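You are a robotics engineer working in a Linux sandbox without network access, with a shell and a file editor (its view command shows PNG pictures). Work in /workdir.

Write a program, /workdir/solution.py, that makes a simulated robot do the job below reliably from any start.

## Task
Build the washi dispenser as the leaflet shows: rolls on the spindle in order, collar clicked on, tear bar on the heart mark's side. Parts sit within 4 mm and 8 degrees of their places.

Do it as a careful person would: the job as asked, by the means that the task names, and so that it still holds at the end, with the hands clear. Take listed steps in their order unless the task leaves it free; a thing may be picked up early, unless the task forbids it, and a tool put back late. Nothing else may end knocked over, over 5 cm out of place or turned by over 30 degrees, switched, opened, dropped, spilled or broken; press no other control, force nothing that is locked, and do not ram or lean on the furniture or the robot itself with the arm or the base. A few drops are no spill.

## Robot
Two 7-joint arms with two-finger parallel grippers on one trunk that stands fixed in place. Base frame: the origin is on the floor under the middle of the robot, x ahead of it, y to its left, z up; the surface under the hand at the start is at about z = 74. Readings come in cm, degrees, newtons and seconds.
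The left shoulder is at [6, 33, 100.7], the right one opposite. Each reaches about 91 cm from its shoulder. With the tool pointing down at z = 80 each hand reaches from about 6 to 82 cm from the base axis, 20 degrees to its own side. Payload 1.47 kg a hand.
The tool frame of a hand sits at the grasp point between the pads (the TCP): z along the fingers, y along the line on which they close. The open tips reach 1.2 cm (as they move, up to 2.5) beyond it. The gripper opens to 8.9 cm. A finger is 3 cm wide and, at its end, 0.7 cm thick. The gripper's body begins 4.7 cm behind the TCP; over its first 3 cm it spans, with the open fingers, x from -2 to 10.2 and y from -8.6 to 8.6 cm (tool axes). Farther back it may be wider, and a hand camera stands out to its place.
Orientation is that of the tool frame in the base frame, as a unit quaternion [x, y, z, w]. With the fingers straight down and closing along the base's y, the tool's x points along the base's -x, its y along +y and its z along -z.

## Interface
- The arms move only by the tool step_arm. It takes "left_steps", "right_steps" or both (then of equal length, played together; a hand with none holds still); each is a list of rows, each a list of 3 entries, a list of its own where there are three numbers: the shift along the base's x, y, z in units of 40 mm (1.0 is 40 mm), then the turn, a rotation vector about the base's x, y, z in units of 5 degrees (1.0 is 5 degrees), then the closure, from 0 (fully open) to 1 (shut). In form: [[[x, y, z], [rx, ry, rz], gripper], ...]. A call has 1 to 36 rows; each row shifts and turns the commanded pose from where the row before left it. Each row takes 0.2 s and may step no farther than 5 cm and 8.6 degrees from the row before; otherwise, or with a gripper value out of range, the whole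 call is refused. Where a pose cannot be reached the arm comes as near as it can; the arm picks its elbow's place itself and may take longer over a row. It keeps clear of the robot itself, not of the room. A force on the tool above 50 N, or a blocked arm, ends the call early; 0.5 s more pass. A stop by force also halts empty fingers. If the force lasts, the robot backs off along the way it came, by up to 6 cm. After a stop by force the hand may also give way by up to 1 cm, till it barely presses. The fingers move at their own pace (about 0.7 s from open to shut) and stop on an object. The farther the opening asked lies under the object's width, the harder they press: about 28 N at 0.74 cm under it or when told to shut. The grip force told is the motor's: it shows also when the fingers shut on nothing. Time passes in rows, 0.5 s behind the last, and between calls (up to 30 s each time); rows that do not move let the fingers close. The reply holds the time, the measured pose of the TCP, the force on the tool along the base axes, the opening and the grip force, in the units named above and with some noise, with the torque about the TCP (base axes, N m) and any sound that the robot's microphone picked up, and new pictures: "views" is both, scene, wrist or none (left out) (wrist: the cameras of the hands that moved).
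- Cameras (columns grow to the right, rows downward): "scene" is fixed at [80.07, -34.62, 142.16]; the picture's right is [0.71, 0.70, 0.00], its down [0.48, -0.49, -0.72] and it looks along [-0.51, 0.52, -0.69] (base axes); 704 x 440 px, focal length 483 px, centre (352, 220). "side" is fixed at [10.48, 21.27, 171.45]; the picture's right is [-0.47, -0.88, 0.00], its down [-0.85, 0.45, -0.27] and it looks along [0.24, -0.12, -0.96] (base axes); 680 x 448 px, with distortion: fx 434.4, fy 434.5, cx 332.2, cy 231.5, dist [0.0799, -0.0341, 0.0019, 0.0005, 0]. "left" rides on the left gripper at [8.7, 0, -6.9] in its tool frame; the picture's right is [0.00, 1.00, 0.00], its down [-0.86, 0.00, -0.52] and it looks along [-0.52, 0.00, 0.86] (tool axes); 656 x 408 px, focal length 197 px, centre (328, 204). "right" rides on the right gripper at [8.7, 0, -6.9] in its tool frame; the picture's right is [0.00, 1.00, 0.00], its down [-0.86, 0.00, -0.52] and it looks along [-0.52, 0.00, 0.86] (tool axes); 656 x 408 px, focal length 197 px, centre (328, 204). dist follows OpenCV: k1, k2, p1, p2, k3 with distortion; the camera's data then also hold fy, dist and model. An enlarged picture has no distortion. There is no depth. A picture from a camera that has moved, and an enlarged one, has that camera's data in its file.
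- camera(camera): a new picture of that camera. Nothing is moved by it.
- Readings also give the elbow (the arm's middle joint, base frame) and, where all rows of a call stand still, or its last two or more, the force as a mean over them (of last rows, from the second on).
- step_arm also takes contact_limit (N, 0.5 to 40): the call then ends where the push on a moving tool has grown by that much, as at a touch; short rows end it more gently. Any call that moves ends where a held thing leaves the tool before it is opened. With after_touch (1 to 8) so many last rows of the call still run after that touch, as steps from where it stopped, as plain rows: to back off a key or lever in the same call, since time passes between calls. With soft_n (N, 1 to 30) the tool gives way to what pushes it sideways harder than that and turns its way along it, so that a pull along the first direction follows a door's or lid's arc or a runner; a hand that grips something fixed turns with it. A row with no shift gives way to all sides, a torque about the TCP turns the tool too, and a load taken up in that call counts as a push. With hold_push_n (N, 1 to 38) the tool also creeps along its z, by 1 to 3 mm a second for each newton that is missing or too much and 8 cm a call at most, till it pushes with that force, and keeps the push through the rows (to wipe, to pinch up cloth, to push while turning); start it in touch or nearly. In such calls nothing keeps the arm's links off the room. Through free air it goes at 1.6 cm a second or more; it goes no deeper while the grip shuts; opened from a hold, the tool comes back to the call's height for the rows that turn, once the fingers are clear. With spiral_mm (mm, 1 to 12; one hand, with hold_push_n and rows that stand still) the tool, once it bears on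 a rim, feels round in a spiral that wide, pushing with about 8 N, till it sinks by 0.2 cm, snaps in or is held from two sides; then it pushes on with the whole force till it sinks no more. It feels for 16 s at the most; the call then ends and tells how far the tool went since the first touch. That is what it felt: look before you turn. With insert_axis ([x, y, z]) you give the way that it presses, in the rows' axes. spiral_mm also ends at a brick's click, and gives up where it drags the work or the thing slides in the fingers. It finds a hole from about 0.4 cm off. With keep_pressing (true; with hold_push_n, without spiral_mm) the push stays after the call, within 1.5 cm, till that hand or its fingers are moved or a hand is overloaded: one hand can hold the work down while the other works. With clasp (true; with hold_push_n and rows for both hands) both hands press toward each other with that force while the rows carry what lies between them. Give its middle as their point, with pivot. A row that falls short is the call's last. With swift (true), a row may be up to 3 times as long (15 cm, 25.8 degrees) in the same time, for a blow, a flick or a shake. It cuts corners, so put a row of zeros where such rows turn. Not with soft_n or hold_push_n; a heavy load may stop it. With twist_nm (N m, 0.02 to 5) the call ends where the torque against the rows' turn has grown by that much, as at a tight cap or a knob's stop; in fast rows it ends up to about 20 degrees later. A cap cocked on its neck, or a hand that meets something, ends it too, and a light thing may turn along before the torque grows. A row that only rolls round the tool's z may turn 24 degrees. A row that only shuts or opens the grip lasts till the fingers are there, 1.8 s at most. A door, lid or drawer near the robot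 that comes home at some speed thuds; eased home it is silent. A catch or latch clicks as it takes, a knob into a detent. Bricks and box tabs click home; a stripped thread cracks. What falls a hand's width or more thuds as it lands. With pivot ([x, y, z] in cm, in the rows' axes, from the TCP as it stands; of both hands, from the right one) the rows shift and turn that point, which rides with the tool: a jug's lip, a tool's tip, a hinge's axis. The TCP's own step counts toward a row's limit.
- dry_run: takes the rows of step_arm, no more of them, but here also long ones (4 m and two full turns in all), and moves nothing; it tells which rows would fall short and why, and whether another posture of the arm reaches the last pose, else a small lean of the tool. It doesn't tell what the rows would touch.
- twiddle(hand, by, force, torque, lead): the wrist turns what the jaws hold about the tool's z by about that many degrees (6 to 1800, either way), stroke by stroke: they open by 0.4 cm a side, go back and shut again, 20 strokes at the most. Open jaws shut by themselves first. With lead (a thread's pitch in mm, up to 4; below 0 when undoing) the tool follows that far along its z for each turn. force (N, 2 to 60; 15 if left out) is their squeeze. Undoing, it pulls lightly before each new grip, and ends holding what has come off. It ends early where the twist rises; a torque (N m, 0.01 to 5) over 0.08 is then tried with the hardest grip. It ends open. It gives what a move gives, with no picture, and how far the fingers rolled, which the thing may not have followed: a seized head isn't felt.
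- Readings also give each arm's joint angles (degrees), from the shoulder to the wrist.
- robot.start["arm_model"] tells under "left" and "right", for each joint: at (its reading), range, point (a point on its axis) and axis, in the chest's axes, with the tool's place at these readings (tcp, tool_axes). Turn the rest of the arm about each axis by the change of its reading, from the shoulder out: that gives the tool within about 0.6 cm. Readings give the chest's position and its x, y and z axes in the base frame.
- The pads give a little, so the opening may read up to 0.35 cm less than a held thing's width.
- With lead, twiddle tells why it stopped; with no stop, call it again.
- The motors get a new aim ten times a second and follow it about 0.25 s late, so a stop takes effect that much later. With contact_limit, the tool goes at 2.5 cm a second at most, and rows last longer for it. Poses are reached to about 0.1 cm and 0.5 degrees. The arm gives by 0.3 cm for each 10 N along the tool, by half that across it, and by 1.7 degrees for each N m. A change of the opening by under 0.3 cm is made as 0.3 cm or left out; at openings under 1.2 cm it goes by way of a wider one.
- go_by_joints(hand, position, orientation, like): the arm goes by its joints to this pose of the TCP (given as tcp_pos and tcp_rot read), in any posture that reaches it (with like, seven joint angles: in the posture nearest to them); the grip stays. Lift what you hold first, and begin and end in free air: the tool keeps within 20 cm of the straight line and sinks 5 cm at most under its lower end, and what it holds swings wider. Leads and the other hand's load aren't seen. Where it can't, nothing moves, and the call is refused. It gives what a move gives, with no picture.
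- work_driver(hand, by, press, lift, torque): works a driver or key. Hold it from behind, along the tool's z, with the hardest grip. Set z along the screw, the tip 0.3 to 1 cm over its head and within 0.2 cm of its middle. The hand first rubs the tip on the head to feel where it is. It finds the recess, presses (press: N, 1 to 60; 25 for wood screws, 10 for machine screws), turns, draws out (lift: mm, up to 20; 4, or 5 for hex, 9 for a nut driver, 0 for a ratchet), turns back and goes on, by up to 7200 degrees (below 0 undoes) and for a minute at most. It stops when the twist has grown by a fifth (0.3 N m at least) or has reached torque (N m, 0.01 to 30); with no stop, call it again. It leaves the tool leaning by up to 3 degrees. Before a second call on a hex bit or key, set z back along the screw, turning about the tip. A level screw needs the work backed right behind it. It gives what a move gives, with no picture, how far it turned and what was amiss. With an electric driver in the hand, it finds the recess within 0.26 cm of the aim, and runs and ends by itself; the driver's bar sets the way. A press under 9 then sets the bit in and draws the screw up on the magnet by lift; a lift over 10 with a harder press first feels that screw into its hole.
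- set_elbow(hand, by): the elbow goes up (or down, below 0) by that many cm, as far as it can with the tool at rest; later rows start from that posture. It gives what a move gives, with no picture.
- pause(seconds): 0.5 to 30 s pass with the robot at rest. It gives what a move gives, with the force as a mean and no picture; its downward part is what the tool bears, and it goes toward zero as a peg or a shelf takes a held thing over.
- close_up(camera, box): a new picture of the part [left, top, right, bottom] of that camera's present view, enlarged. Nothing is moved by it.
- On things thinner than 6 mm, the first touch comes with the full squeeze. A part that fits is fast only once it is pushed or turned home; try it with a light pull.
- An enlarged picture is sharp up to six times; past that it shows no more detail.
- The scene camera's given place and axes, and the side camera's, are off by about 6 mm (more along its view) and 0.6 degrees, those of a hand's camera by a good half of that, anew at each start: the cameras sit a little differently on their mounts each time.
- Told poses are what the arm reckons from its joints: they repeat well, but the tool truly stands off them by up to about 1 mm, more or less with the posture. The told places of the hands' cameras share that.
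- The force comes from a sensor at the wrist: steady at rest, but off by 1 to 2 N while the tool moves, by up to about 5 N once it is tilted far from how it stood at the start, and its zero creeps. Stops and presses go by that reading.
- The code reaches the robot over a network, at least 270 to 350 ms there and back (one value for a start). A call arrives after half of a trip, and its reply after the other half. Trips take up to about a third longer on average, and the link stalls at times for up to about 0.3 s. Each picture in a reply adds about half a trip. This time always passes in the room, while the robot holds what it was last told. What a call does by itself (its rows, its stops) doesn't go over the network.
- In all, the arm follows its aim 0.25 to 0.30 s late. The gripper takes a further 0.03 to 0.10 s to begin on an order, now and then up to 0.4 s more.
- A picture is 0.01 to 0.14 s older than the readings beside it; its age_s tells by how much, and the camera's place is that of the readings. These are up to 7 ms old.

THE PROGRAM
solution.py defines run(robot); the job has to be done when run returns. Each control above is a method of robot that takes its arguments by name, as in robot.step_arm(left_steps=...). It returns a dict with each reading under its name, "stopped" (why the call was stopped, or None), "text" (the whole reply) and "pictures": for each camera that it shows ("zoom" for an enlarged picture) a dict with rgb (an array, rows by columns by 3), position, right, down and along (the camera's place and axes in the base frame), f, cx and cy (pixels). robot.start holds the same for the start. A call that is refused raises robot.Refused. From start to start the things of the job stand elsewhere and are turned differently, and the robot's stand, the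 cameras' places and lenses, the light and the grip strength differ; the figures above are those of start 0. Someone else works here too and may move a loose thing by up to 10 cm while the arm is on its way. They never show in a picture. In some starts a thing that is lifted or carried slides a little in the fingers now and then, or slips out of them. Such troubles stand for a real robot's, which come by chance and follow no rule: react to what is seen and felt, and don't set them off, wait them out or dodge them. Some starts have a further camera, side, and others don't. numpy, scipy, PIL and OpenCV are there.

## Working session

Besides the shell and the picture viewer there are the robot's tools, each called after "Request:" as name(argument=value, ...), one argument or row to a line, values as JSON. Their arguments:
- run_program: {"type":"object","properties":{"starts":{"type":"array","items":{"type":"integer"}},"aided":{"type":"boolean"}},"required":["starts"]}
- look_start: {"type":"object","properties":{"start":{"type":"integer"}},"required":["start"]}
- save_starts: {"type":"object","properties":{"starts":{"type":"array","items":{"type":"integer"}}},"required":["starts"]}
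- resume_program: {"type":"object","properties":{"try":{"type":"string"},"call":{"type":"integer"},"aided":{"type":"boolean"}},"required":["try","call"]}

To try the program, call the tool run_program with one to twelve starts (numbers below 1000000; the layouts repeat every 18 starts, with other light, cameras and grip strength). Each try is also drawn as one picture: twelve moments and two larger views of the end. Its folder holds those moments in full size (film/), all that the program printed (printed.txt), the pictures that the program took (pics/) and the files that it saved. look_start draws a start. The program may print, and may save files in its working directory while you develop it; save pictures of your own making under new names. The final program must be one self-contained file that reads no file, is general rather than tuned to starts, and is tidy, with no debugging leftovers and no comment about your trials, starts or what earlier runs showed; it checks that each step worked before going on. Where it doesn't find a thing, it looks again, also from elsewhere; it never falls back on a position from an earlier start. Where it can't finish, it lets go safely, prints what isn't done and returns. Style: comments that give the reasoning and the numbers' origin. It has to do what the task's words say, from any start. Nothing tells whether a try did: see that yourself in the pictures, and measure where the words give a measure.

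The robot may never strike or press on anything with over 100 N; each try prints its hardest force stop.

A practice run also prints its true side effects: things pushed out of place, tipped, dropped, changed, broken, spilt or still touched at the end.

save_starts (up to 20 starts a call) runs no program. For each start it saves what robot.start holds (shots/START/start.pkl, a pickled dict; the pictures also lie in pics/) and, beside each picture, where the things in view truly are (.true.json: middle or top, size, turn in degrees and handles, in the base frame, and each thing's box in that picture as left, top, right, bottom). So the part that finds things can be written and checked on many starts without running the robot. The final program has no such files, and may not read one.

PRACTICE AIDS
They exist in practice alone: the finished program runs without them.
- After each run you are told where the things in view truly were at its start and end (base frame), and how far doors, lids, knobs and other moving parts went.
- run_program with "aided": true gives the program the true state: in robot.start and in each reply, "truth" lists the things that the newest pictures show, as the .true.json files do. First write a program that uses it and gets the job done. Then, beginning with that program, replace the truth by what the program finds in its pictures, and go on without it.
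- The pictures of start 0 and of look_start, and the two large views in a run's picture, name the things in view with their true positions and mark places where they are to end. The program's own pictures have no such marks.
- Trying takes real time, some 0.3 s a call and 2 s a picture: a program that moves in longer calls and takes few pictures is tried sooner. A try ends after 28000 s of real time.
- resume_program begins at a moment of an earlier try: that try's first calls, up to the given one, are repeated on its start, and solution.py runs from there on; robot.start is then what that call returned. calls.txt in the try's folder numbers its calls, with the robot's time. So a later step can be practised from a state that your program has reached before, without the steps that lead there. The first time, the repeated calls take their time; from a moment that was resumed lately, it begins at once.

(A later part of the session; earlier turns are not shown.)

```bash
cd /workdir && cat src/70_job.py
```

```text
# ------------------------------------------------------------------ planning

class Joint:
    """Where a part goes: its place in a host, into which it is lowered from straight above.

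    It first meets the host at mouth above its place and is measured at hover above it. It may be let go
    up to slide above its place, and is pressed home with push newtons.
    """

    def __init__(self, part, host, place, mouth, hover, slide=0.0, push=8.0):
        self.part, self.host, self.place = part, host, place
        self.mouth, self.hover, self.slide, self.push = mouth, hover, slide, push

    @property
    def pose(self):
        return self.host.pose @ self.place

    def error(self):
        """How far the part is beside its place, above it, and turned from it."""
        goal = self.part.kind.nearest(self.part.pose, self.pose)
        off = self.part.pose[:3, 3] - goal[:3, 3]
        return np.hypot(off[0], off[1]), off[2], apart(self.part.pose, goal)[1]

    def made(self):
        """The task allows 4 mm and 8 degrees. A roll that hangs on the barrel is pushed down by what follows."""
        beside, above, turned = self.error()
        return beside < 0.33 and turned < 6 and -0.4 < above < (self.mouth - 1.2 if self.part.kind is ROLLS else 0.33)


def crowding(shapes, scenery):
    """A cost for coming near things: none from 1.5 cm on, and out of the question under 1 mm."""
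    gaps = np.array([gap(shapes, [thing], 1.5) for thing in scenery])
    return np.inf if gaps.min() < 0.1 else (0.4 / gaps - 0.4 / 1.5).sum()


def backed(T, by):
    return T @ pose(-by * Z)


def loosened(width):
    """The opening that lets a part go. Under 1.2 cm the gripper would first open wider of itself."""
    return max(width + 0.8, 1.3)


def sweep(T, width, opening):
    """The room that a hand takes up as it comes open and closes, or as it opens and leaves."""
    return hand_at(T, width) + hand_at(T, opening) + hand_at(backed(T, 2.5), opening)


# Where a part may pass from hand to hand: over the half of the board that has no holders, in the board's frame.
MEETING_SPOTS = list(itertools.product((-7, 3), (-17, -4), (10, 16, 23)))


class Planner(Survey):
    """Chooses hands, grasps and viewpoints."""

    def __init__(self, robot):
        super().__init__(robot)
        self.tried = []         # hands and tool poses used in the present step, so that another try differs

    def staleness(self, arm, T):
        return sum(arm is who and apart(T, there)[0] < 3 and apart(T, there)[1] < 25 for who, there in self.tried)

    def plan_place(self, arm, joint, hold, width, joints=None):
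        """The best way to bring a part that is held like this to its place: (cost, joints, tool pose, height)."""
        part, scenery = joint.part, self.scenery(joint.part)

        def candidate(spin):
            seat = joint.pose @ spin @ inv(hold)
            yield np.inf if seat[2, 2] > -0.3 else 0
            # The first rolls are let go above their places: the spindle's pin would meet the palm.
            for height in span(0, joint.slide, 0.3):
                T = shifted(seat, height * Z)
                if gap(hand_at(T, width)[1:], scenery) > 0.45:
                    break
            costs = height / 4 + self.staleness(arm, T)
            costs += crowding(hand_at(T, loosened(width)) + hand_at(backed(T, 3), loosened(width)), scenery)
            yield costs
            q, cost = arm.kin.posture(shifted(seat, joint.hover * Z), (T, backed(T, 5)))
            yield cost
            yield 0 if joints is None else 0.2 * np.abs(q - joints).max()
            yield 0 if self.room(arm, q, scenery, self.other(arm).rest, width) > 0.5 else np.inf
            return costs + cost, q, T, height

        return cheapest(candidate(spin) for spin in part.kind.spins) or (np.inf, None, None, None)

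    def plan_handover(self, giver, joint, hold, width):
        """The best way to pass a part that is held like this to the other hand, such that it can be built in.

        Returns the cost, the giver's joints, the taker's joints, its grasp and the part's likeness for that.
        """
        part, taker, scenery, giving = joint.part, self.other(giver), self.scenery(joint.part), inv(hold)
        in_the_way = sweep(giving, width, loosened(width))

        @functools.lru_cache(None)
        def placing(grasp):
            return self.plan_place(taker, joint, inv(grasp.tool), grasp.width)[0]

        def meeting(taking, spot, yaw):
            # The hands form a V, each on its own side, low over the board in case the part should fall.
            cost = spot[2] / 5 + abs(yaw) / 40
            yield cost
            a, b = giving[:3, 2], taking[:3, 2]
            across = turn(yaw * Z) @ unit(taker.kin.points[0] - giver.kin.points[0])
            T = pose(carry(self.board.pose, spot), Rotation.align_vectors([-Z, across], [a + b, a - b])[0].as_matrix())
            yield self.staleness(giver, T @ giving)
            yield 0 if gap([(part.shape, T)] + hand_at(T @ giving, width) + hand_at(T @ taking, OPEN), scenery) > 2.5 else np.inf
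            q_giver, giver_cost = giver.kin.posture(T @ giving, [backed(T @ giving, 5)])
            yield giver_cost
            q_taker, taker_cost = taker.kin.posture(backed(T @ taking, 8), [T @ taking])
            yield taker_cost
            yield 0 if min(self.room(giver, q_giver, scenery, q_taker, width),
                           self.room(taker, q_taker, scenery, q_giver)) > 1 else np.inf
            return cost + giver_cost + taker_cost, q_giver, q_taker

        def candidate(grasp, likeness):
            taking = likeness @ grasp.tool
            spread = angle(giving[:3, 2], taking[:3, 2])
            cost = grasp.cost + abs(spread - 80) / 30 if 45 < spread < 150 else np.inf
            yield cost
            tight = crowding(sweep(taking, grasp.width, grasp.width + 1.8), in_the_way)
            yield tight
            yield placing(grasp)
            yield 2.5       # a meeting costs more than that, so one is planned only for a grasp that can still win
            best = cheapest(meeting(taking, spot, yaw) for spot in MEETING_SPOTS for yaw in (0, -35, 35))
            yield best[0] - 2.5 if best else np.inf
            return cost + tight + placing(grasp) + best[0], *best[1:], grasp, likeness

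        return (cheapest(candidate(*case) for case in itertools.product(part.kind.grasps, part.kind.likenesses))
                or (np.inf, None, None, None, None))

    def plan_pick(self, joint):
        """The best way to take a part up such that it can be built in: (arm, joints, grasp, likeness, opening)."""
        part, scenery, turns = joint.part, self.scenery(joint.part), joint.part.kind.likenesses

        @functools.lru_cache(None)
        def onward(plan, arm, grasp):
            return plan(arm, joint, inv(grasp.tool), grasp.width)[:2]

        @functools.lru_cache(None)
        def tightness(grasp, k):
            T = part.pose @ turns[k] @ grasp.tool
            return min((crowding(sweep(T, grasp.width, opening), scenery) + 1.2 / (opening - grasp.width), opening)
                       for opening in (grasp.width + 1.8, loosened(grasp.width)))

        def candidate(arm, grasp, k):
            T = part.pose @ turns[k] @ grasp.tool
            yield grasp.cost + (1 + T[2, 2] if T[2, 2] < -0.3 else np.inf)
            yield self.staleness(arm, T)
            cost, opening = tightness(grasp, k)
            yield cost
            q, cost = arm.kin.posture(backed(T, 6), (T, shifted(T, 6 * Z)))
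            yield cost
            yield 0 if self.room(arm, q, self.scenery(), self.other(arm).rest, OPEN) > 0.6 else np.inf
            cost, there = onward(self.plan_place, arm, grasp)
            if there is None:
                yield 15        # passing the part to the other hand is the last resort
                cost, there = onward(self.plan_handover, arm, grasp)
                cost /= 10
            yield cost
            yield 0.1 * np.abs(there - q).max()
            return arm, q, grasp, turns[k], opening

        return cheapest(candidate(*case) for case in itertools.product(self.arms, part.kind.grasps, range(len(turns))))

    def plan_drag(self, part, width):
        """The best way to draw a part into the open under the fingertips: (arm, joints, tool pose, shift)."""
        scenery, middle = self.scenery(part), carry(part.pose, part.shape.middle)
        top = next(z for z in np.arange(7, 0, -0.05) if part.shape.distance(carry(inv(part.pose), [middle + z * Z]))[0] < 0.05)
        things = self.scenery(part, self.board, *self.surroundings)

        @functools.lru_cache(None)
        def path(azimuth, length):
            by = length * turn(azimuth * Z) @ X
            gaps = [gap([(part.shape, shifted(part.pose, share * by + 0.15 * Z))], things, 4) for share in span(0, 1, 0.1)]
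            # It ends well on the board, but is not to be drawn up onto it.
            on_board = [(np.abs(carry(inv(self.board.pose), point)[:2]) < BOARD.wire.max(0)[:2] - margin).all()
                        for point, margin in ((middle, 0), (middle + by, 3))]
            if on_board[0] != on_board[1] or carry(inv(self.board.pose), middle + by)[0] < TABLE_FRONT + 6:
                return np.inf
            return length / 4 + 2 * (4 - gaps[-1]) + 10 * max(0, min(gaps[0], 0.3) - min(gaps))

        def candidate(arm, azimuth, length, yaw):
            by, T = length * turn(azimuth * Z) @ X, pose(middle + (top + tip(width)) * Z, turn(yaw * Z) @ DOWN)
            yield path(azimuth, length) + 3 * self.staleness(arm, shifted(T, by))
            yield crowding([shape for share in span(0, 1, 0.25) for shape in hand_at(shifted(T, share * by + 0.2 * Z), width)], things)
            q, cost = arm.kin.posture(backed(T, 6), (T, shifted(T, by)))
            yield cost
            yield 0 if self.room(arm, q, scenery, self.other(arm).rest, OPEN) > 0.6 else np.inf
            return arm, q, T, by

        return cheapest(candidate(*case) for case in itertools.product(self.arms, range(0, 360, 20), (4, 7, 10, 14),
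                                                                       range(0, 360, 45)))

    def post_observer(self, arm, joint, tools):
        """Bring the other hand's camera to where it sees the joint across this hand's line of sight."""
        observer, part = self.other(arm), joint.part
        held = tools[0] @ arm.hold
        target = (carry(held, part.shape.middle) + joint.pose[:3, 3]) / 2
        own = heading(carry(tools[0], CAMERA_AT) - target)
        scenery, holder = self.scenery(), [shape for T in tools for shape in arm.shapes(T)]
        screens = self.screens_of() + arm.shapes(tools[0])

        def candidate(azimuth, elevation, distance, aim):
            yield 2 * (1 - abs(np.sin(np.radians(azimuth - own)))) + elevation / 40 + distance / 20 + abs(aim) / 50
            T = observer.vantage(target, azimuth, elevation, distance, aim)
            eye, hand = carry(T, CAMERA_AT), hand_at(T, OPEN)
            for shape, at in ((part.shape, held), (joint.host.shape, joint.host.pose)):
                points = carry(at, shape.outline(carry(inv(at), eye))[::4, :3])
                seen = in_sight(points, eye, [screen for screen in screens if screen[0] is not shape] + hand[:1])
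                yield 3 * (1 - seen.mean())
            yield 0 if gap(hand, scenery + holder) > 2.5 else np.inf
            q, cost = observer.kin.posture(T)
            yield cost
            yield 0.2 * np.abs(q - observer.joints).max() if self.room(observer, q, scenery, arm.joints) > 2 else np.inf
            yield 0 if self.route(observer, q, scenery) else np.inf
            return q

        q = cheapest(candidate(*case) for case in itertools.product(range(0, 360, 20), (25, 40, 55), (25, 33), (0, 14)))
        if q is None:
            self.make_way(arm)
            return []
        return [observer] if self.go(observer, q, False) else []


# ------------------------------------------------------------------ the job

SEEN = 0.35     # the score from which a shape counts as seen where it was expected


class Job(Planner):
    def __init__(self, robot):
        super().__init__(robot)
        self.taken_at = None    # the joints and the tool's pose of the last pick
        self.built = []         # the joints made
        self.pressed_in_vain = False

    # -------------------------------------------------- measuring a joint

    def picture(self, arm, joint):
        near = carry(joint.host.pose, joint.host.shape.wire)
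        near = near[np.linalg.norm(near - joint.pose[:3, 3], axis=1) < 11]
        return self.look(arm, np.vstack([near, carry(joint.part.pose, joint.part.shape.wire)]), 0.8)

    def part_fit(self, part, wide=1.0):
        for arm in self.arms:
            if arm.load is part:
                # A roll takes up about half of what the fingers close beyond its width, the pads the rest.
                shape = ROLL.squeezed(0.5 - arm.width / (4 * ROLL_R)) if part.kind is ROLLS else part.shape
                # Between the pads a part can slide and pivot, but only in their plane.
                return Fit(shape, part.pose, [0.4 * wide, 0.1, 0.4 * wide, 1, 4 * wide, 1], arm.tool[:3, :3],
                           carry(arm.tool, (tip(arm.width) - 0.8) * Z))
        return part.kind.fit(part.shape, part.pose, 0.25 * wide, 2 * wide)

    def sight(self, joint, views, wide=1.0):
        """Measure the part and its host against each other, from the same pictures; returns both fits."""
        part, host = joint.part, joint.host
        # The spindle can wobble in the stand; the other hosts lie level.
        turns = [1.5, 1.5, 0.01] if host is self.spindle else [0.3, 0.3, wide]

        def fits():
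            return [self.part_fit(part, wide), Fit(host.shape, host.pose, [0.25 * wide, 0.25 * wide, 0.15] + turns)]

        screens = [self.screens_of(part), self.screens_of(part, host) + [(part.shape, part.pose)]]
        both = fits()
        for view in views:
            for fit, alone, hiding in zip(both, fits(), screens):
                if alone.settle([view], hiding).score > SEEN:
                    fit.matches += alone.matches
        for slack in (2.5, 1.6, 1.3):
            # The two arms' told poses disagree by a millimetre or two.
            adjust(both, views[1:], [0.15] * 3 + [0.25] * 3)
            screens[1][-1] = part.shape, both[0].pose
            for fit, hiding in zip(both, screens):
                fit.match(views, hiding, slack)
        return both

    def confirm(self, joint, views):
        """Whether the pictures show the part in its place."""
        part, host = self.sight(joint, views)
        if min(part.score, host.score) < SEEN:
            return False
        joint.part.pose, joint.host.pose = part.pose, host.pose
        return joint.made()

    def look_round(self, joint, azimuth):
        """Pictures of a joint from two sides."""
        views = []
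        for side in (azimuth, azimuth + 90):
< truncated lines 292-331 >
...ose)] is not part):
                raise Trouble(f"the {part.name} is no longer where it was")
            part.pose = self.grounded(part, fit.pose, view.eye)
            T = part.pose @ grasp.tool
            if apart(before, part.pose)[0] < 1.5 and crowding(hand_at(T, opening), self.scenery(part)) < np.inf:
                break
        else:
            raise Trouble(f"the fingers have no room at the {part.name}")
        self.grip(arm, part, grasp, opening)
        self.taken_at = q, T
        arm.move(shifted(arm.tool, 2.5 * Z), 0.4, contact_limit=15)
        arm.move(shifted(arm.aim, 4 * Z))
        return arm

    def drag(self, part):
        """Draw a part out of a tight spot. The rubber tips hold it better than the board does."""
        width = 2 * BARREL_R if part.kind is ROLLS else 0.0     # a roll is pressed on its rim
        plan = self.plan_drag(part, width)
        if plan:
            arm, q, T, by = plan
            self.tried.append((arm, shifted(T, by)))
            self.make_way(arm)
            self.travel(arm, q)
            arm.open_to(width)
            arm.line(shifted(T, -1.0 * Z), 0.2, contact_limit=4)
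            arm.line(shifted(arm.aim, by), 0.4, hold_push_n=7)
            arm.aim = arm.tool
            arm.line(shifted(arm.tool, 5 * Z), 0.5)
            arm.open_to(OPEN)
            part.pose = shifted(part.pose, by)

    def hand_over(self, giver, joint):
        """Pass the held part to the other hand, which takes it the way it has to be held."""
        part, taker = joint.part, self.other(giver)
        for _ in range(3):
            _, q_giver, q_taker, grasp, likeness = self.plan_handover(giver, joint, giver.hold, giver.width)
            if q_giver is None:
                break
            giver.take(part, giver.hold @ likeness)
            self.make_way(giver)
            self.travel(giver, q_giver)
            planned = part.pose
            fit = self.part_fit(part, 1.5).settle([self.look(giver, carry(planned, part.shape.wire), 1.5)])
            if fit.score > SEEN:
                giver.take(part, inv(giver.tool) @ fit.pose)
            distance, turning = apart(planned, part.pose)
            if distance > 0.7 or turning > 7:
                continue
            self.tried.append((giver, giver.tool))
            if not self.go(taker, q_taker, False):
                continue
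            fit = self.examine(taker, part, part.pose, 0.2, 1.5)[0]
            if fit.score > SEEN:
                part.pose = fit.pose
                self.grip(taker, part, grasp, grasp.width + 1.8)
                self.let_go(giver)
                lowest = carry(part.pose, part.shape.wire)[:, 2].min()
                self.taken_at = q_taker, shifted(taker.tool, (BOARD_Z - lowest) * Z)
                self.make_way(taker)
                return taker
        self.put_back(giver)
        raise Trouble(f"the {part.name} can't be built in as it was held")

    def bring(self, arm, joint):
        """Carry the held part over its place and measure both there.

        Returns the tool's pose for letting go, the part's height then, and the hands whose cameras look on.
        """
        part, misses = joint.part, 0
        for _ in range(5):
            cost, q, T, height = self.plan_place(arm, joint, arm.hold, arm.width, arm.joints)
            if q is None:
                raise Trouble(f"the {part.name} has shifted too far in the fingers")
            self.travel(arm, q)
            eyes = [arm] + self.post_observer(arm, joint, (arm.tool, T, backed(T, 5)))
            held, host = self.sight(joint, [self.picture(eye, joint) for eye in eyes], 1 + misses)
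            if held.score > SEEN:
                arm.take(part, inv(arm.tool) @ held.pose)
            if min(held.score, host.score) < SEEN:
                self.tried.append((arm, T))
                misses += 1
                if misses < 3:
                    continue
                if host.score < SEEN and joint.host in self.parts:
                    joint.host.lose()
                elif held.score < SEEN:
                    self.put_back(arm)
                break
            joint.host.pose = host.pose
            goal = shifted(part.kind.nearest(part.pose, joint.pose) @ inv(arm.hold), height * Z)
            distance, turning = apart(goal, T)
            if distance < 0.6 and turning < 4:
                return goal, height, eyes
        raise Trouble(f"the {part.name} and its place can't be made out")

    def lower(self, arm, joint, goal, height):
        """Down into the joint, feeling for contact; tells whether the part went in."""
        part, bias = joint.part, np.zeros(3)
        mouth = shifted(goal, (joint.mouth - height) * Z)
        for above in (0.9, 0.3):
            # The arm settles up to 1 mm off its aim, but much the same all the way down: aim off by that.
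            T = shifted(mouth, above * Z)
            if not arm.line(shifted(T, bias), 0.5, contact_limit=4):
                return False
            bias += (T - arm.tool)[:3, 3] * (1, 1, 0)
        if part.kind is ROLLS:
            # So light a grip may slip before it feels the barrel's rim, so look whether the roll has passed it.
            arm.line(shifted(mouth, bias - 0.9 * Z), 0.12, contact_limit=4)
            fit = self.part_fit(part).settle([self.look(arm, carry(part.pose, ROLL.wire), 1)], self.screens_of())
            if fit.score < SEEN or fit.pose[2, 3] > joint.pose[2, 3] + joint.mouth - 0.55:
                return False
            arm.line(shifted(goal, bias - 0.1 * Z), 0.3, contact_limit=5)
            return True
        # The arm gives by up to 0.06 cm a newton, so the aim lies that much below the seat.
        arm.line(shifted(goal, bias - 0.08 * joint.push * Z), 0.2, contact_limit=joint.push)
        return arm.tool[2, 3] - goal[2, 3] < 0.25

    def let_go(self, arm):
        arm.load = None
        arm.open_to(loosened(arm.width))
        arm.move(backed(arm.tool, 5), 0.5, contact_limit=10)
        arm.open_to(OPEN)

    def put_back(self, arm):
        """Set the held part down where it was taken from."""
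        part, (q, T) = arm.load, self.taken_at
        self.travel(arm, q)
        arm.line(shifted(T, 3.5 * Z), 0.5, contact_limit=4)
        arm.line(T, 0.2, contact_limit=4)
        self.let_go(arm)
        part.lose()

    # -------------------------------------------------- the steps

    def insert(self, joint):
        part = joint.part
        seat = part.kind.nearest(part.pose, joint.pose)
        part.places = [shifted(seat, above * Z) for above in span(0, joint.mouth + 0.4, 1.3)] + part.places[-1:]
        arm = next((arm for arm in self.arms if arm.load is part), None) or self.pick(joint)
        if self.plan_place(arm, joint, arm.hold, arm.width)[1] is None:
            arm = self.hand_over(arm, joint)
        for _ in range(3):
            goal, height, eyes = self.bring(arm, joint)
            seat = part.kind.nearest(part.pose, joint.pose)
            if self.lower(arm, joint, goal, height):
                break
            self.tried.append((arm, goal))
            arm.move(shifted(goal, (joint.hover - height) * Z), 0.6)
        else:
            raise Trouble(f"the {part.name} doesn't go in")
        self.let_go(arm)
        part.pose = seat
        if not self.confirm(joint, [self.picture(eye, joint) for eye in eyes]):
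            raise Trouble(f"the {part.name} isn't seen in its place")
        self.make_way(arm)

    def build_in(self, joint):
        part, host = joint.part, joint.host
        if part.pose is None or host.pose is None:
            self.search([part, host])
        # After a mishap the part may be in its place all the same.
        beside, above, _ = joint.error()
        near = beside < 1 and above < joint.mouth and not any(arm.load for arm in self.arms)
        if not (near and self.confirm(joint, self.look_round(joint, 45 * len(self.tried)))):
            self.insert(joint)
        if part is self.collar:
            self.click_collar()
        if host is not self.stand:
            # From here on the two are one thing.
            host.shape = LOADED if part is self.collar else host.shape.joined(part.shape, joint.place)
            self.built.append(joint)
            self.parts.remove(part)
            part.pose = None

    def click_collar(self):
        """Press on the collar with both fingertips, astride the pin: in the pads it would slip before it snaps."""
        width = 1.7
        top = Joint(self.collar, self.spindle, pose((BARREL_END + COLLAR_H + 0.6) * Z), 0, 3.5)
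        hold = inv(pose(tip(width) * Z, DOWN))
        plans = {arm: self.plan_place(arm, top, hold, width, arm.joints) for arm in self.arms}
        arm = min(plans, key=lambda arm: plans[arm][0] + apart(arm.tool, top.pose)[0] / 10)
        _, q, T, _ = plans[arm]
        if q is None:
            raise Trouble("the collar can't be reached")
        self.tried.append((arm, T))
        self.make_way(arm)
        self.travel(arm, q)
        arm.open_to(width)
        arm.move(T, 0.5, contact_limit=5)
        arm.line(shifted(T, -1.2 * Z), 0.15, contact_limit=4)
        snapped = False
        for push in (25, 30, 36):       # push fits take up to 30 N
            arm.rows(arm.still(8), hold_push_n=push)
            snapped = arm.heard("snap")
            if snapped:
                break
        arm.line(shifted(arm.aim, 6.5 * Z), 0.5)
        arm.aim = arm.tool
        snapped = snapped and not arm.heard("pop")
        arm.open_to(OPEN)
        if not snapped:
            if self.pressed_in_vain:
                self.collar.pose = self.collar.pose @ pose(R=turn(180 * X))     # then it must be upside down
            self.pressed_in_vain = not self.pressed_in_vain
            raise Trouble("the collar hasn't clicked on")
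        self.spindle.kind, self.spindle.places = LOADEDS, []

    def check_dispenser(self):
        """With the hands away: is each part that was set into the base still in its place?"""
        joints = [joint for joint in self.built if joint.host is self.base]
        whole, place, astray = self.base.shape, self.base.pose, []
        joints[2].part.pose = joints[2].pose
        views = self.look_round(joints[2], 135 + 30 * len(self.tried))
        self.tried.append((None, np.eye(4)))
        joints[2].part.pose = None
        for joint in joints:
            # Each part is measured against all the rest.
            self.base.shape = functools.reduce(lambda shape, other: shape.joined(other.part.shape, other.place),
                                               [other for other in joints if other is not joint], BASE)
            joint.part.pose = joint.pose
            if not self.confirm(joint, [copy.copy(view) for view in views]):
                astray.append(joint.part.name)
            joint.part.pose, self.base.shape, self.base.pose = None, whole, place
        if astray:
            raise Trouble("not seen in place: " + ", ".join(astray))

    def steps(self):
        """The leaflet's steps in their order, each with its name."""
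        def step(name, *joint, **options):
            return name, functools.partial(self.build_in, Joint(*joint, **options))

        spindle, base = self.spindle, self.base
        steps = [("find the kit", self.survey), step("stand the spindle up", spindle, self.stand, ON_STAND, 1.35, 3.3)]
        for k, roll in enumerate(self.rolls):
            seat = FLANGE_TOP + (k + 0.5) * ROLL_H
            steps.append(step(f"thread the {roll.name}", roll, spindle, pose(seat * Z), BARREL_END + ROLL_H / 2 - seat,
                              PIN_END + 2.6 - seat, slide=max(1.5 - seat, 0)))
        return steps + [
            step("click the collar on", self.collar, spindle, pose((BARREL_END + COLLAR_H / 2) * Z), PIN_END - BARREL_END, 5),
            ("find the heart mark", self.find_heart),
            step("set the first cheek in", self.cheeks[0], base, pose(-SLOT_Y * Y), TAB, 3.3, push=12),
            step("set the second cheek in", self.cheeks[1], base, pose(SLOT_Y * Y), TAB, 3.3, push=12),
            # As on the leaflet's plan: with the heart in front, the flange is on the left.
            step("lay the spindle in the notches", spindle, base, pose((NOTCH_X, 0, NOTCH_Z + PIN_R), turn(90 * X)), 3.2, 4.8),
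            step("set the tear bar in", self.bar, base, pose((SLIT_X, 0, SLIT_Z + BAR_H / 2), turn(90 * Z)),
                 SLIT_TOP - SLIT_Z, 3.1, push=10),
            ("check the dispenser", self.check_dispenser)]

    # -------------------------------------------------- when a step goes wrong

    def withdraw(self):
        """Take the hands away from whatever they are near, the way they came."""
        for arm in sorted(self.arms, key=lambda arm: arm.load is not None):
            arm.rows(arm.still(1))
            if gap(arm.shapes(), self.scenery() + self.other(arm).shapes()) < 2:
                part = arm.load
                if part and not arm.line(shifted(arm.tool, 5 * Z), 0.5, contact_limit=15):
                    arm.load = None
                    part.lose()
                if not arm.load:
                    arm.open_to(loosened(arm.width))
                    arm.line(backed(arm.tool, 5), 0.5, contact_limit=10)
            self.rise(arm)
            if not arm.load and arm.width < OPEN - 0.5:
                arm.open_to(OPEN)

    def recover(self):
        """Anything loose may have been moved, so all of it is looked for anew."""
        self.withdraw()
        if self.board.pose is not None:
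            stood = self.spindle.pose is not None and apart(self.spindle.pose, self.stand.pose @ ON_STAND)[0] < 1
            kept = [self.base] + [self.spindle] * int(stood and self.spindle.shape is not SPINDLE) + [arm.load for arm in self.arms]
            for part in self.parts:
                if part not in kept:
                    part.lose()
            if self.missing():
                self.search([])

    def insist(self, action):
        """Try a step till it works, eight times at most."""
        self.tried = []
        for attempt in range(8):
            try:
                if attempt:
                    self.recover()
                action()
                return True
            except Trouble as trouble:
                print(trouble)
        return False

    def clear_hands(self):
        self.withdraw()
        for arm in self.arms:
            if arm.load:
                self.put_back(arm)
        for arm in self.arms:
            self.travel(arm, arm.rest, unseen=True)
        for arm in self.arms:
            self.travel(arm, arm.home, unseen=True)


def run(robot):
    job = Job(robot)
    steps = job.steps()
    while steps and job.insist(steps[0][1]):
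        del steps[0]
    for _ in range(3):
        try:
            job.clear_hands()
            break
        except Trouble as trouble:
            print(trouble)
    print("Not done: " + "; ".join(name for name, _ in steps) if steps else "The dispenser is built.")
```

```bash
cd /workdir && sed -n 288,335p src/70_job.py; cat src/60_survey.py
```

```text
    def look_round(self, joint, azimuth):
        """Pictures of a joint from two sides."""
        views = []
        for side in (azimuth, azimuth + 90):
            arm = self.look_from_above(self.arms, joint.pose[:3, 3], side + np.array([0, 20, -20, 180]), 50, 29)
            if arm:
                views.append(self.picture(arm, joint))
        return views

    # -------------------------------------------------- handling

    def grip(self, arm, part, grasp, opening):
        """From a few centimetres before the part, go in and close on it."""
        T = part.pose @ grasp.tool
        arm.ask(opening)
        arm.move(backed(T, 4), 0.5, contact_limit=6)
        if grasp.by_edges:
            # So thin a part leaves no room for an error in height: feel for what it lies on.
            arm.move(backed(T, 0.5), 0.5, contact_limit=6)
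            arm.line(backed(T, -0.5), 0.05, contact_limit=3)
        else:
            arm.move(T, 0.5, contact_limit=6)
        arm.open_to(grasp.width - grasp.squeeze)
        if not arm.grips(grasp.width):
            raise Trouble(f"the fingers closed to {arm.width:.1f} cm on the {part.name}")
        # Closing has drawn the part to the middle between the pads.
        hold = inv(arm.tool) @ part.pose
        arm.take(part, shifted(hold, (inv(grasp.tool) - hold)[1, 3] * Y))

    def pick(self, joint):
        """Take the part up. It is looked at again from just above, in case it has been moved."""
        part = joint.part
        for _ in range(3):
            plan = self.plan_pick(joint)
            if plan is None:
                self.drag(part)
                raise Trouble(f"the fingers had no room at the {part.name}")
            arm, q, grasp, likeness, opening = plan
            before = part.pose = part.pose @ likeness
            self.make_way(arm)
            self.travel(arm, q)
            fit, view = self.examine(arm, part, before)
            self.tried.append((arm, before @ grasp.tool))
            if fit.score < part.kind.sure or (part.kind is ROLLS and self.rolls[roll_colour(view, fit.pose)] is not part):
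                raise Trouble(f"the {part.name} is no longer where it was")
            part.pose = self.grounded(part, fit.pose, view.eye)
            T = part.pose @ grasp.tool
            if apart(before, part.pose)[0] < 1.5 and crowding(hand_at(T, opening), self.scenery(part)) < np.inf:


# ------------------------------------------------------------------ finding the kit

BASES = Kind(BASE, stances(BASE_H, UPRIGHT, range(0, 180, 4)), [], turns=(np.eye(3), turn(180 * Z)), sure=0.6)

# Where the camera goes to look for parts, on the board: its middle, then round it for what was hidden or strayed.
LOOKOUTS = [(2, -2), (8, 18), (8, -20), (-14, -14), (-14, 16), (22, 0), (0, -36), (0, 36)]


class Survey(Workplace):
    """The workplace with the kit in it."""

    def __init__(self, robot):
        super().__init__(robot)
        self.board, self.stand, self.leaflet = Thing("board", BOARD), Thing("stand", STAND), Thing("leaflet", LEAFLET)
        self.holders = [Thing("holder", shape) for shape in HOLDERS]
        self.neighbours = [Thing("neighbour", shape) for shape in NEIGHBOURS]
        self.base, self.spindle = Part("base", BASES), Part("spindle", SPINDLES)
        self.rolls = [Part(f"{colour} roll", ROLLS) for colour in ROLL_COLOURS]
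        self.collar, self.bar = Part("collar", COLLARS), Part("tear bar", BARS)
        self.cheeks = [Part(f"{which} cheek", CHEEKS) for which in ("first", "second")]
        # The parts that are on their own, those first that are surest to be told from all else.
        self.parts = [self.base, *self.cheeks, self.bar, *self.rolls, self.collar, self.spindle]
        self.things += [self.board, self.stand, self.leaflet, *self.holders, *self.neighbours, *self.parts]

    def find_board(self):
        """Roughly, from the pictures given at the start, or else from new ones."""
        def views():
            for arm in self.arms[::-1]:
                yield View(self.robot.start["pictures"][arm.side], arm.mount, self.screens(arm))
            for y in (0, -20, 20):
                arm = self.look_from_above(self.arms, np.array([42, y, BOARD_Z]), range(0, 360, 45), 80, 45)
                if arm:
                    yield View(self.robot.camera(camera=arm.side)["pictures"][arm.side], arm.mount, self.screens(arm))

        for view in views():
            board, base = (best_fit([Fit(shape, T, [1, 1, 0.5, 0.5, 0.5, 4])
                                     for _, T in propose(view, shape, lying, (22, 72, -30, 30), 4, step)], [view])
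                           for shape, lying, step in ((BOARD, stances(0, UPRIGHT, range(0, 360, 4)), 1.2),
                                                      (BASE, BASES.stances, 0.7)))
            if board.score > 0.55 and base.score > BASES.sure:
                self.set_board(board.pose)
                self.base.pose = level(base.pose, BOARD_Z + BASE_H)
                # The leaflet stands some way behind the board and about square to it.
                leaflet = best_fit([Fit(LEAFLET, board.pose @ pose((x, 0, -1), turn(a * Z)), [2, 4, 0.1, 0.1, 0.1, 4])
                                    for x in (19, 23) for a in (-9, 0, 9)], [view])
                self.leaflet.pose = (level(leaflet.pose, TABLE_Z) if leaflet.score > 0.5
                                     else self.board.pose @ pose((19, 0, -1)))
                return
        raise Trouble("the kit's board and base are not to be seen")

    def set_board(self, T):
        for thing in [self.board, self.walls] + self.holders + self.neighbours:
            thing.pose = level(T, BOARD_Z)
        self.stand.pose = self.board.pose @ STAND_ON_BOARD
        for part, holder in zip(self.cheeks + [self.bar], RACK_SLOTS + [BAR_REST]):
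            part.places = [self.board.pose @ holder]

    def calibrate(self, arm):
        """Find how the camera sits on the hand: only the true mount puts the base in one place from all sides."""
        views, matches = [], []
        for azimuth, elevation in ((0, 75), (75, 60), (150, 70), (-150, 60), (-75, 70)):
            if self.look_from_above([arm], self.base.pose[:3, 3], (azimuth, azimuth - 20, azimuth + 20), elevation, 28):
                view = self.look(arm, carry(self.base.pose, BASE.wire), 1.3)
                fit = Fit(BASE, self.base.pose, [0.8, 0.8, 0.6, 0.7, 0.7, 1.5]).settle([view])
                if fit.score > BASES.sure:
                    views.append(view)
                    matches += fit.matches
        if len(views) < 3:
            raise Trouble(f"the {arm.side} camera saw too little of the base")
        # The doubts: the base lies level on the board; told poses are good to 0.4 mm and mounts to 5 mm.
        fit = Fit(BASE, self.base.pose, [1, 1, 0.1, 0.1, 0.1, 3])
        fit.matches = matches
        arm.mount = arm.mount @ adjust([fit], views, [0.04] * 3 + [0.05] * 3, 0.5)
        self.base.pose = level(fit.pose, BOARD_Z + BASE_H)

    def measure_board(self):
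        """Again, now with calibrated cameras."""
        arm = self.look_from_above(self.arms, carry(self.board.pose, (*LOOKOUTS[0], 0)), range(0, 360, 45), 85, 42)
        if arm:
            view = self.look(arm, carry(self.board.pose, block((4, 0, 0), (24, 30, 0))))
            board = Fit(BOARD, self.board.pose, [0.6, 0.6, 0.3, 0.3, 0.3, 1])
            board.settle([view], self.screens_of(self.stand, *self.holders))
            if board.score > 0.5:
                self.set_board(board.pose)
            leaflet = Fit(LEAFLET, self.leaflet.pose, [0.8, 0.8, 0.1, 0.1, 0.1, 1.5]).settle([view])
            if leaflet.score > 0.5:
                self.leaflet.pose = level(leaflet.pose, TABLE_Z)

    def find_heart(self):
        """Turn the base's frame so that the heart, a red mark amid one long side, is on its -x side."""
        for elevation in (50, 50, 65, 65):
            side = carry(self.base.pose, [(-5.2, y, z) for y in span(-2, 2, 0.1) for z in span(-1.7, -0.3, 0.1)])
            azimuths = heading(-self.base.pose[:3, 0]) + np.array([0, -25, 25, -45, 45])
            arm = self.look_from_above(self.arms, side.mean(0), azimuths, elevation, 28)
            if arm:
                view = self.look(arm, side, 3)
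                colours = view.colours(side[view.shows(side, self.screens_of(self.base))]) + 1
                redness = np.log(colours[:, 0] / colours[:, 1])
                if len(colours) and (redness > np.median(redness) + 0.3).sum() > 15:
                    return
            self.base.pose = self.base.pose @ BASES.turns[1]
        raise Trouble("the heart mark is not to be seen")

    def screens_of(self, *parts):
        """The things that can hide these parts. What they rest on, and room that is only kept free, can't."""
        return self.scenery(*parts, self.board, *self.surroundings, *self.neighbours)

    def examine(self, arm, part, guess, shift=0.4, tilt=4):
        """Take a close look where the part may be; returns its fit and the view."""
        view = self.look(arm, carry(guess, part.shape.wire), 1.5)
        guesses = [guess]
        if part.kind in (ROLLS, COLLARS):
            # A disc's face looks much the same when it is tipped as far the other way from the line of sight.
            sight = unit(view.eye - guess[:3, 3])
            face = 0.7 * np.sign(guess[:3, 2] @ sight) * guess[:3, 2]
            flip = swing(face, 2 * (face @ sight) * sight - face)
            guesses.append(pose(guess[:3, 3] + face - flip @ face, flip @ guess[:3, :3]))
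            tilt *= 2
        return best_fit([part.kind.fit(part.shape, T, shift, tilt) for T in guesses], [view], self.screens_of(part)), view

    def grounded(self, part, T, eye):
        """One picture tells depth poorly, so slide the part along the line of sight till it rests on something."""
        ray = unit(T[:3, 3] - eye)
        holders = {CHEEKS: RACK_SLOTS, BARS: [BAR_REST]}.get(part.kind, [])
        for holder in holders + [STAND_ON_BOARD @ ON_STAND] * (part is self.spindle):
            holder = part.kind.nearest(T, self.board.pose @ holder)
            slid = shifted(T, ray * (holder[2, 3] - T[2, 3]) / ray[2])
            if apart(T, holder)[0] < 2 and apart(slid, holder)[0] < 1 and apart(slid, holder)[1] < 9:
                return slid
        floors = [(TABLE, np.eye(4)), (BOARD, self.board.pose)]
        for thing in (self.base, self.stand, *self.holders):
            if thing is not part and thing.pose is not None:
                below = np.r_[carry(inv(thing.pose), T[:3, 3])[:2], thing.shape.wire[:, 2].min() + 0.5]
                floors += [(thing.shape, thing.pose)] * int(thing.shape.distance(below[None])[0] < 0)
        for step in span(-1, 1.6, 0.02):
            points = carry(shifted(T, step * ray), part.shape.wire)
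            if min(shape.distance(carry(inv(F), points)).min() for shape, F in floors) < 0:
                return shifted(T, step * ray) if step > -1 else T
        return T

    def recognise(self, arm, part, guess):
        """The pose of a part of this kind at the guess, or None if the picture shows none; and the view."""
        def worth(fit):
            # A shape that is mostly hidden fits any straight edge.
            return fit.score * min(1, 2 * fit.count / len(view.trace(fit.shape, fit.pose)[0]))

        fit, view = self.examine(arm, part, guess)
        if 0.2 < worth(fit) < part.kind.sure + 0.1 and part is not self.base:
            # What has fallen may lean on something.
            leanings = [pose(guess[:3, 3], turn(28 * turn(a * Z) @ X) @ guess[:3, :3]) for a in range(0, 360, 60)]
            fit = max(fit, *(part.kind.fit(part.shape, T, 0.7, 8).settle([view], self.screens_of(part))
                             for T in leanings), key=worth)
        if worth(fit) < part.kind.sure:
            return None, view
        return level(fit.pose, BOARD_Z + BASE_H) if part is self.base else self.grounded(part, fit.pose, view.eye), view

    def identify(self, arm, part, guess, refuted=()):
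        """If a missing part of this kind is at the guess, note where, and return it. Of like shapes, colour decides."""
        if part is self.base:
            guess = BASES.nearest(part.last, guess)
        T, view = self.recognise(arm, part, guess)
        if T is None:
            return None
        if part.kind is ROLLS:
            part = self.rolls[roll_colour(view, T)]
        if part.kind is LOADEDS and end_brightness(view, T, -3.2) < end_brightness(view, T, 3):
            T = T @ pose(R=turn(180 * X))       # the pink roll is next to the flange, the black one to the collar
        taken = [(twin.kind, twin.pose) for twin in self.parts if twin.pose is not None] + list(refuted)
        if part not in self.missing() or any(kind is part.kind and apart(T, there)[0] < 0.8 for kind, there in taken):
            return None
        part.pose = T
        return part

    def verify(self, part, eye):
        """A shape can fit other things' edges by chance, but hardly from two sides: look again from another one."""
        middle, points = carry(part.pose, part.shape.middle), carry(part.pose, part.shape.wire[::5])
        rays = {azimuth: turn(azimuth * Z) @ turn(-55 * Y) @ X for azimuth in range(0, 360, 30)}
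        seen = {azimuth: in_sight(points, middle + 29 * ray, self.screens_of(part)).mean()
                for azimuth, ray in rays.items() if angle(ray, eye - middle) > 25}
        for share in (0.9, 0.6):
            azimuths = [azimuth for azimuth in seen if seen[azimuth] >= share * max(seen.values())]
            arm = self.look_from_above(self.arms, middle, azimuths, 55, 29)
            if arm:
                part.pose = self.recognise(arm, part, part.pose)[0]
                return

    def missing(self):
        return [part for part in self.parts if part.pose is None]

    def proposals(self, kind, tiles):
        """Where parts of this kind may lie, best first; a tile is a view and the spot that it shows."""
        known, found = self.screens_of(), []
        for view, (x, y, _) in tiles:
            for score, T in propose(view, kind.shape, kind.stances, (x - 12, x + 12, y - 16, y + 16), 8, known=known):
                # What would be inside a known thing can only lie on top of it, and that is rare.
                for lift, odds in ((0, 1), (2.4, 0.7)):
                    guess = shifted(T, lift * unit(view.eye - T[:3, 3]))
                    if all(gap([(kind.shape, guess)], [thing]) > -0.45 for thing in known):
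                        found.append((score * odds, guess))
                        break
        return distinct(found, 2)

    def scan(self, arm, centre, refuted):
        """From one lookout, try the likely places and then the likely shapes; returns the parts found in new places."""
        fresh, tiles = [], []
        for part in self.missing():
            for guess in [part.last] + part.places:
                if part.pose is None and guess is not None:
                    found = self.identify(arm, part, guess, refuted)
                    if found and (apart(found.pose, guess)[0] > 1 or apart(found.pose, guess)[1] > 12):
                        fresh.append(found)
        for kind in dict.fromkeys(part.kind for part in self.missing()):
            if not tiles:
                spots = [centre + (x, y, 0) for x in (-12, 12) for y in (-16, 16)]
                tiles = [(self.look(arm, block(spot, (14, 18, 0))), spot) for spot in spots]
            misses = 0
            for score, guess in self.proposals(kind, tiles):
                sought = [part for part in self.missing() if part.kind is kind]
                if not sought or misses > 4 or score < 0.1:
                    break
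                found = self.identify(arm, sought[0], guess, refuted)
                fresh += [found] if found else []
                misses += not found
        return fresh

    def search(self, wanted):
        """Look for the parts whose places aren't known, from more lookouts till the wanted ones are found."""
        refuted = []
        for lookout in LOOKOUTS:
            centre = carry(self.board.pose, (*lookout, 0))
            for _ in range(3):      # a false find may have kept the true one from being tried
                arm = self.look_from_above(self.arms, centre, range(0, 360, 45), 85, 42)
                if not arm:
                    break
                eye, fresh = carry(arm.tool, CAMERA_AT), {part: part.pose for part in self.scan(arm, centre, refuted)}
                for part in fresh:
                    self.verify(part, eye)
                false = [(part.kind, T) for part, T in fresh.items() if part.pose is None]
                refuted += false
                if not false:
                    break
            if not set(wanted) & set(self.missing()):
                return
        raise Trouble("not found: " + ", ".join(part.name for part in self.missing()))

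    def survey(self):
        self.find_board()
        for arm in self.arms:
            self.calibrate(arm)
        self.measure_board()
        self.search([])


def end_brightness(view, T, station):
    """How bright the roll at this station of the loaded spindle is, on the side that faces the camera."""
    toward = unit(carry(inv(T), view.eye) * (1, 1, 0))
    points = [turn(a * Z) @ toward * ROLL_R + (station + z) * Z for a in range(-40, 41, 5) for z in (-0.3, 0, 0.3)]
    return np.median(view.colours(carry(T, points)))


def roll_colour(view, T):
    """Which roll this is: the colour of its face beside that of its white core, so the light cancels out."""
    face = np.sign(T[:3, 2] @ (view.eye - T[:3, 3])) * ROLL_H / 2
    t = np.linspace(0, 2 * np.pi, 60)
    core, tape = (carry(T, np.c_[r * np.cos(t), r * np.sin(t), face + 0 * t]) for r in (1.625, 1.9))
    seen = view.shows(core) & view.shows(tape)
    colour = np.median(view.colours(tape[seen]) / (view.colours(core[seen]) + 1), axis=0) if seen.any() else np.ones(3)
    return int(np.linalg.norm(np.log(np.array(list(ROLL_COLOURS.values())) / (colour + 0.01)), axis=1).argmin())
```

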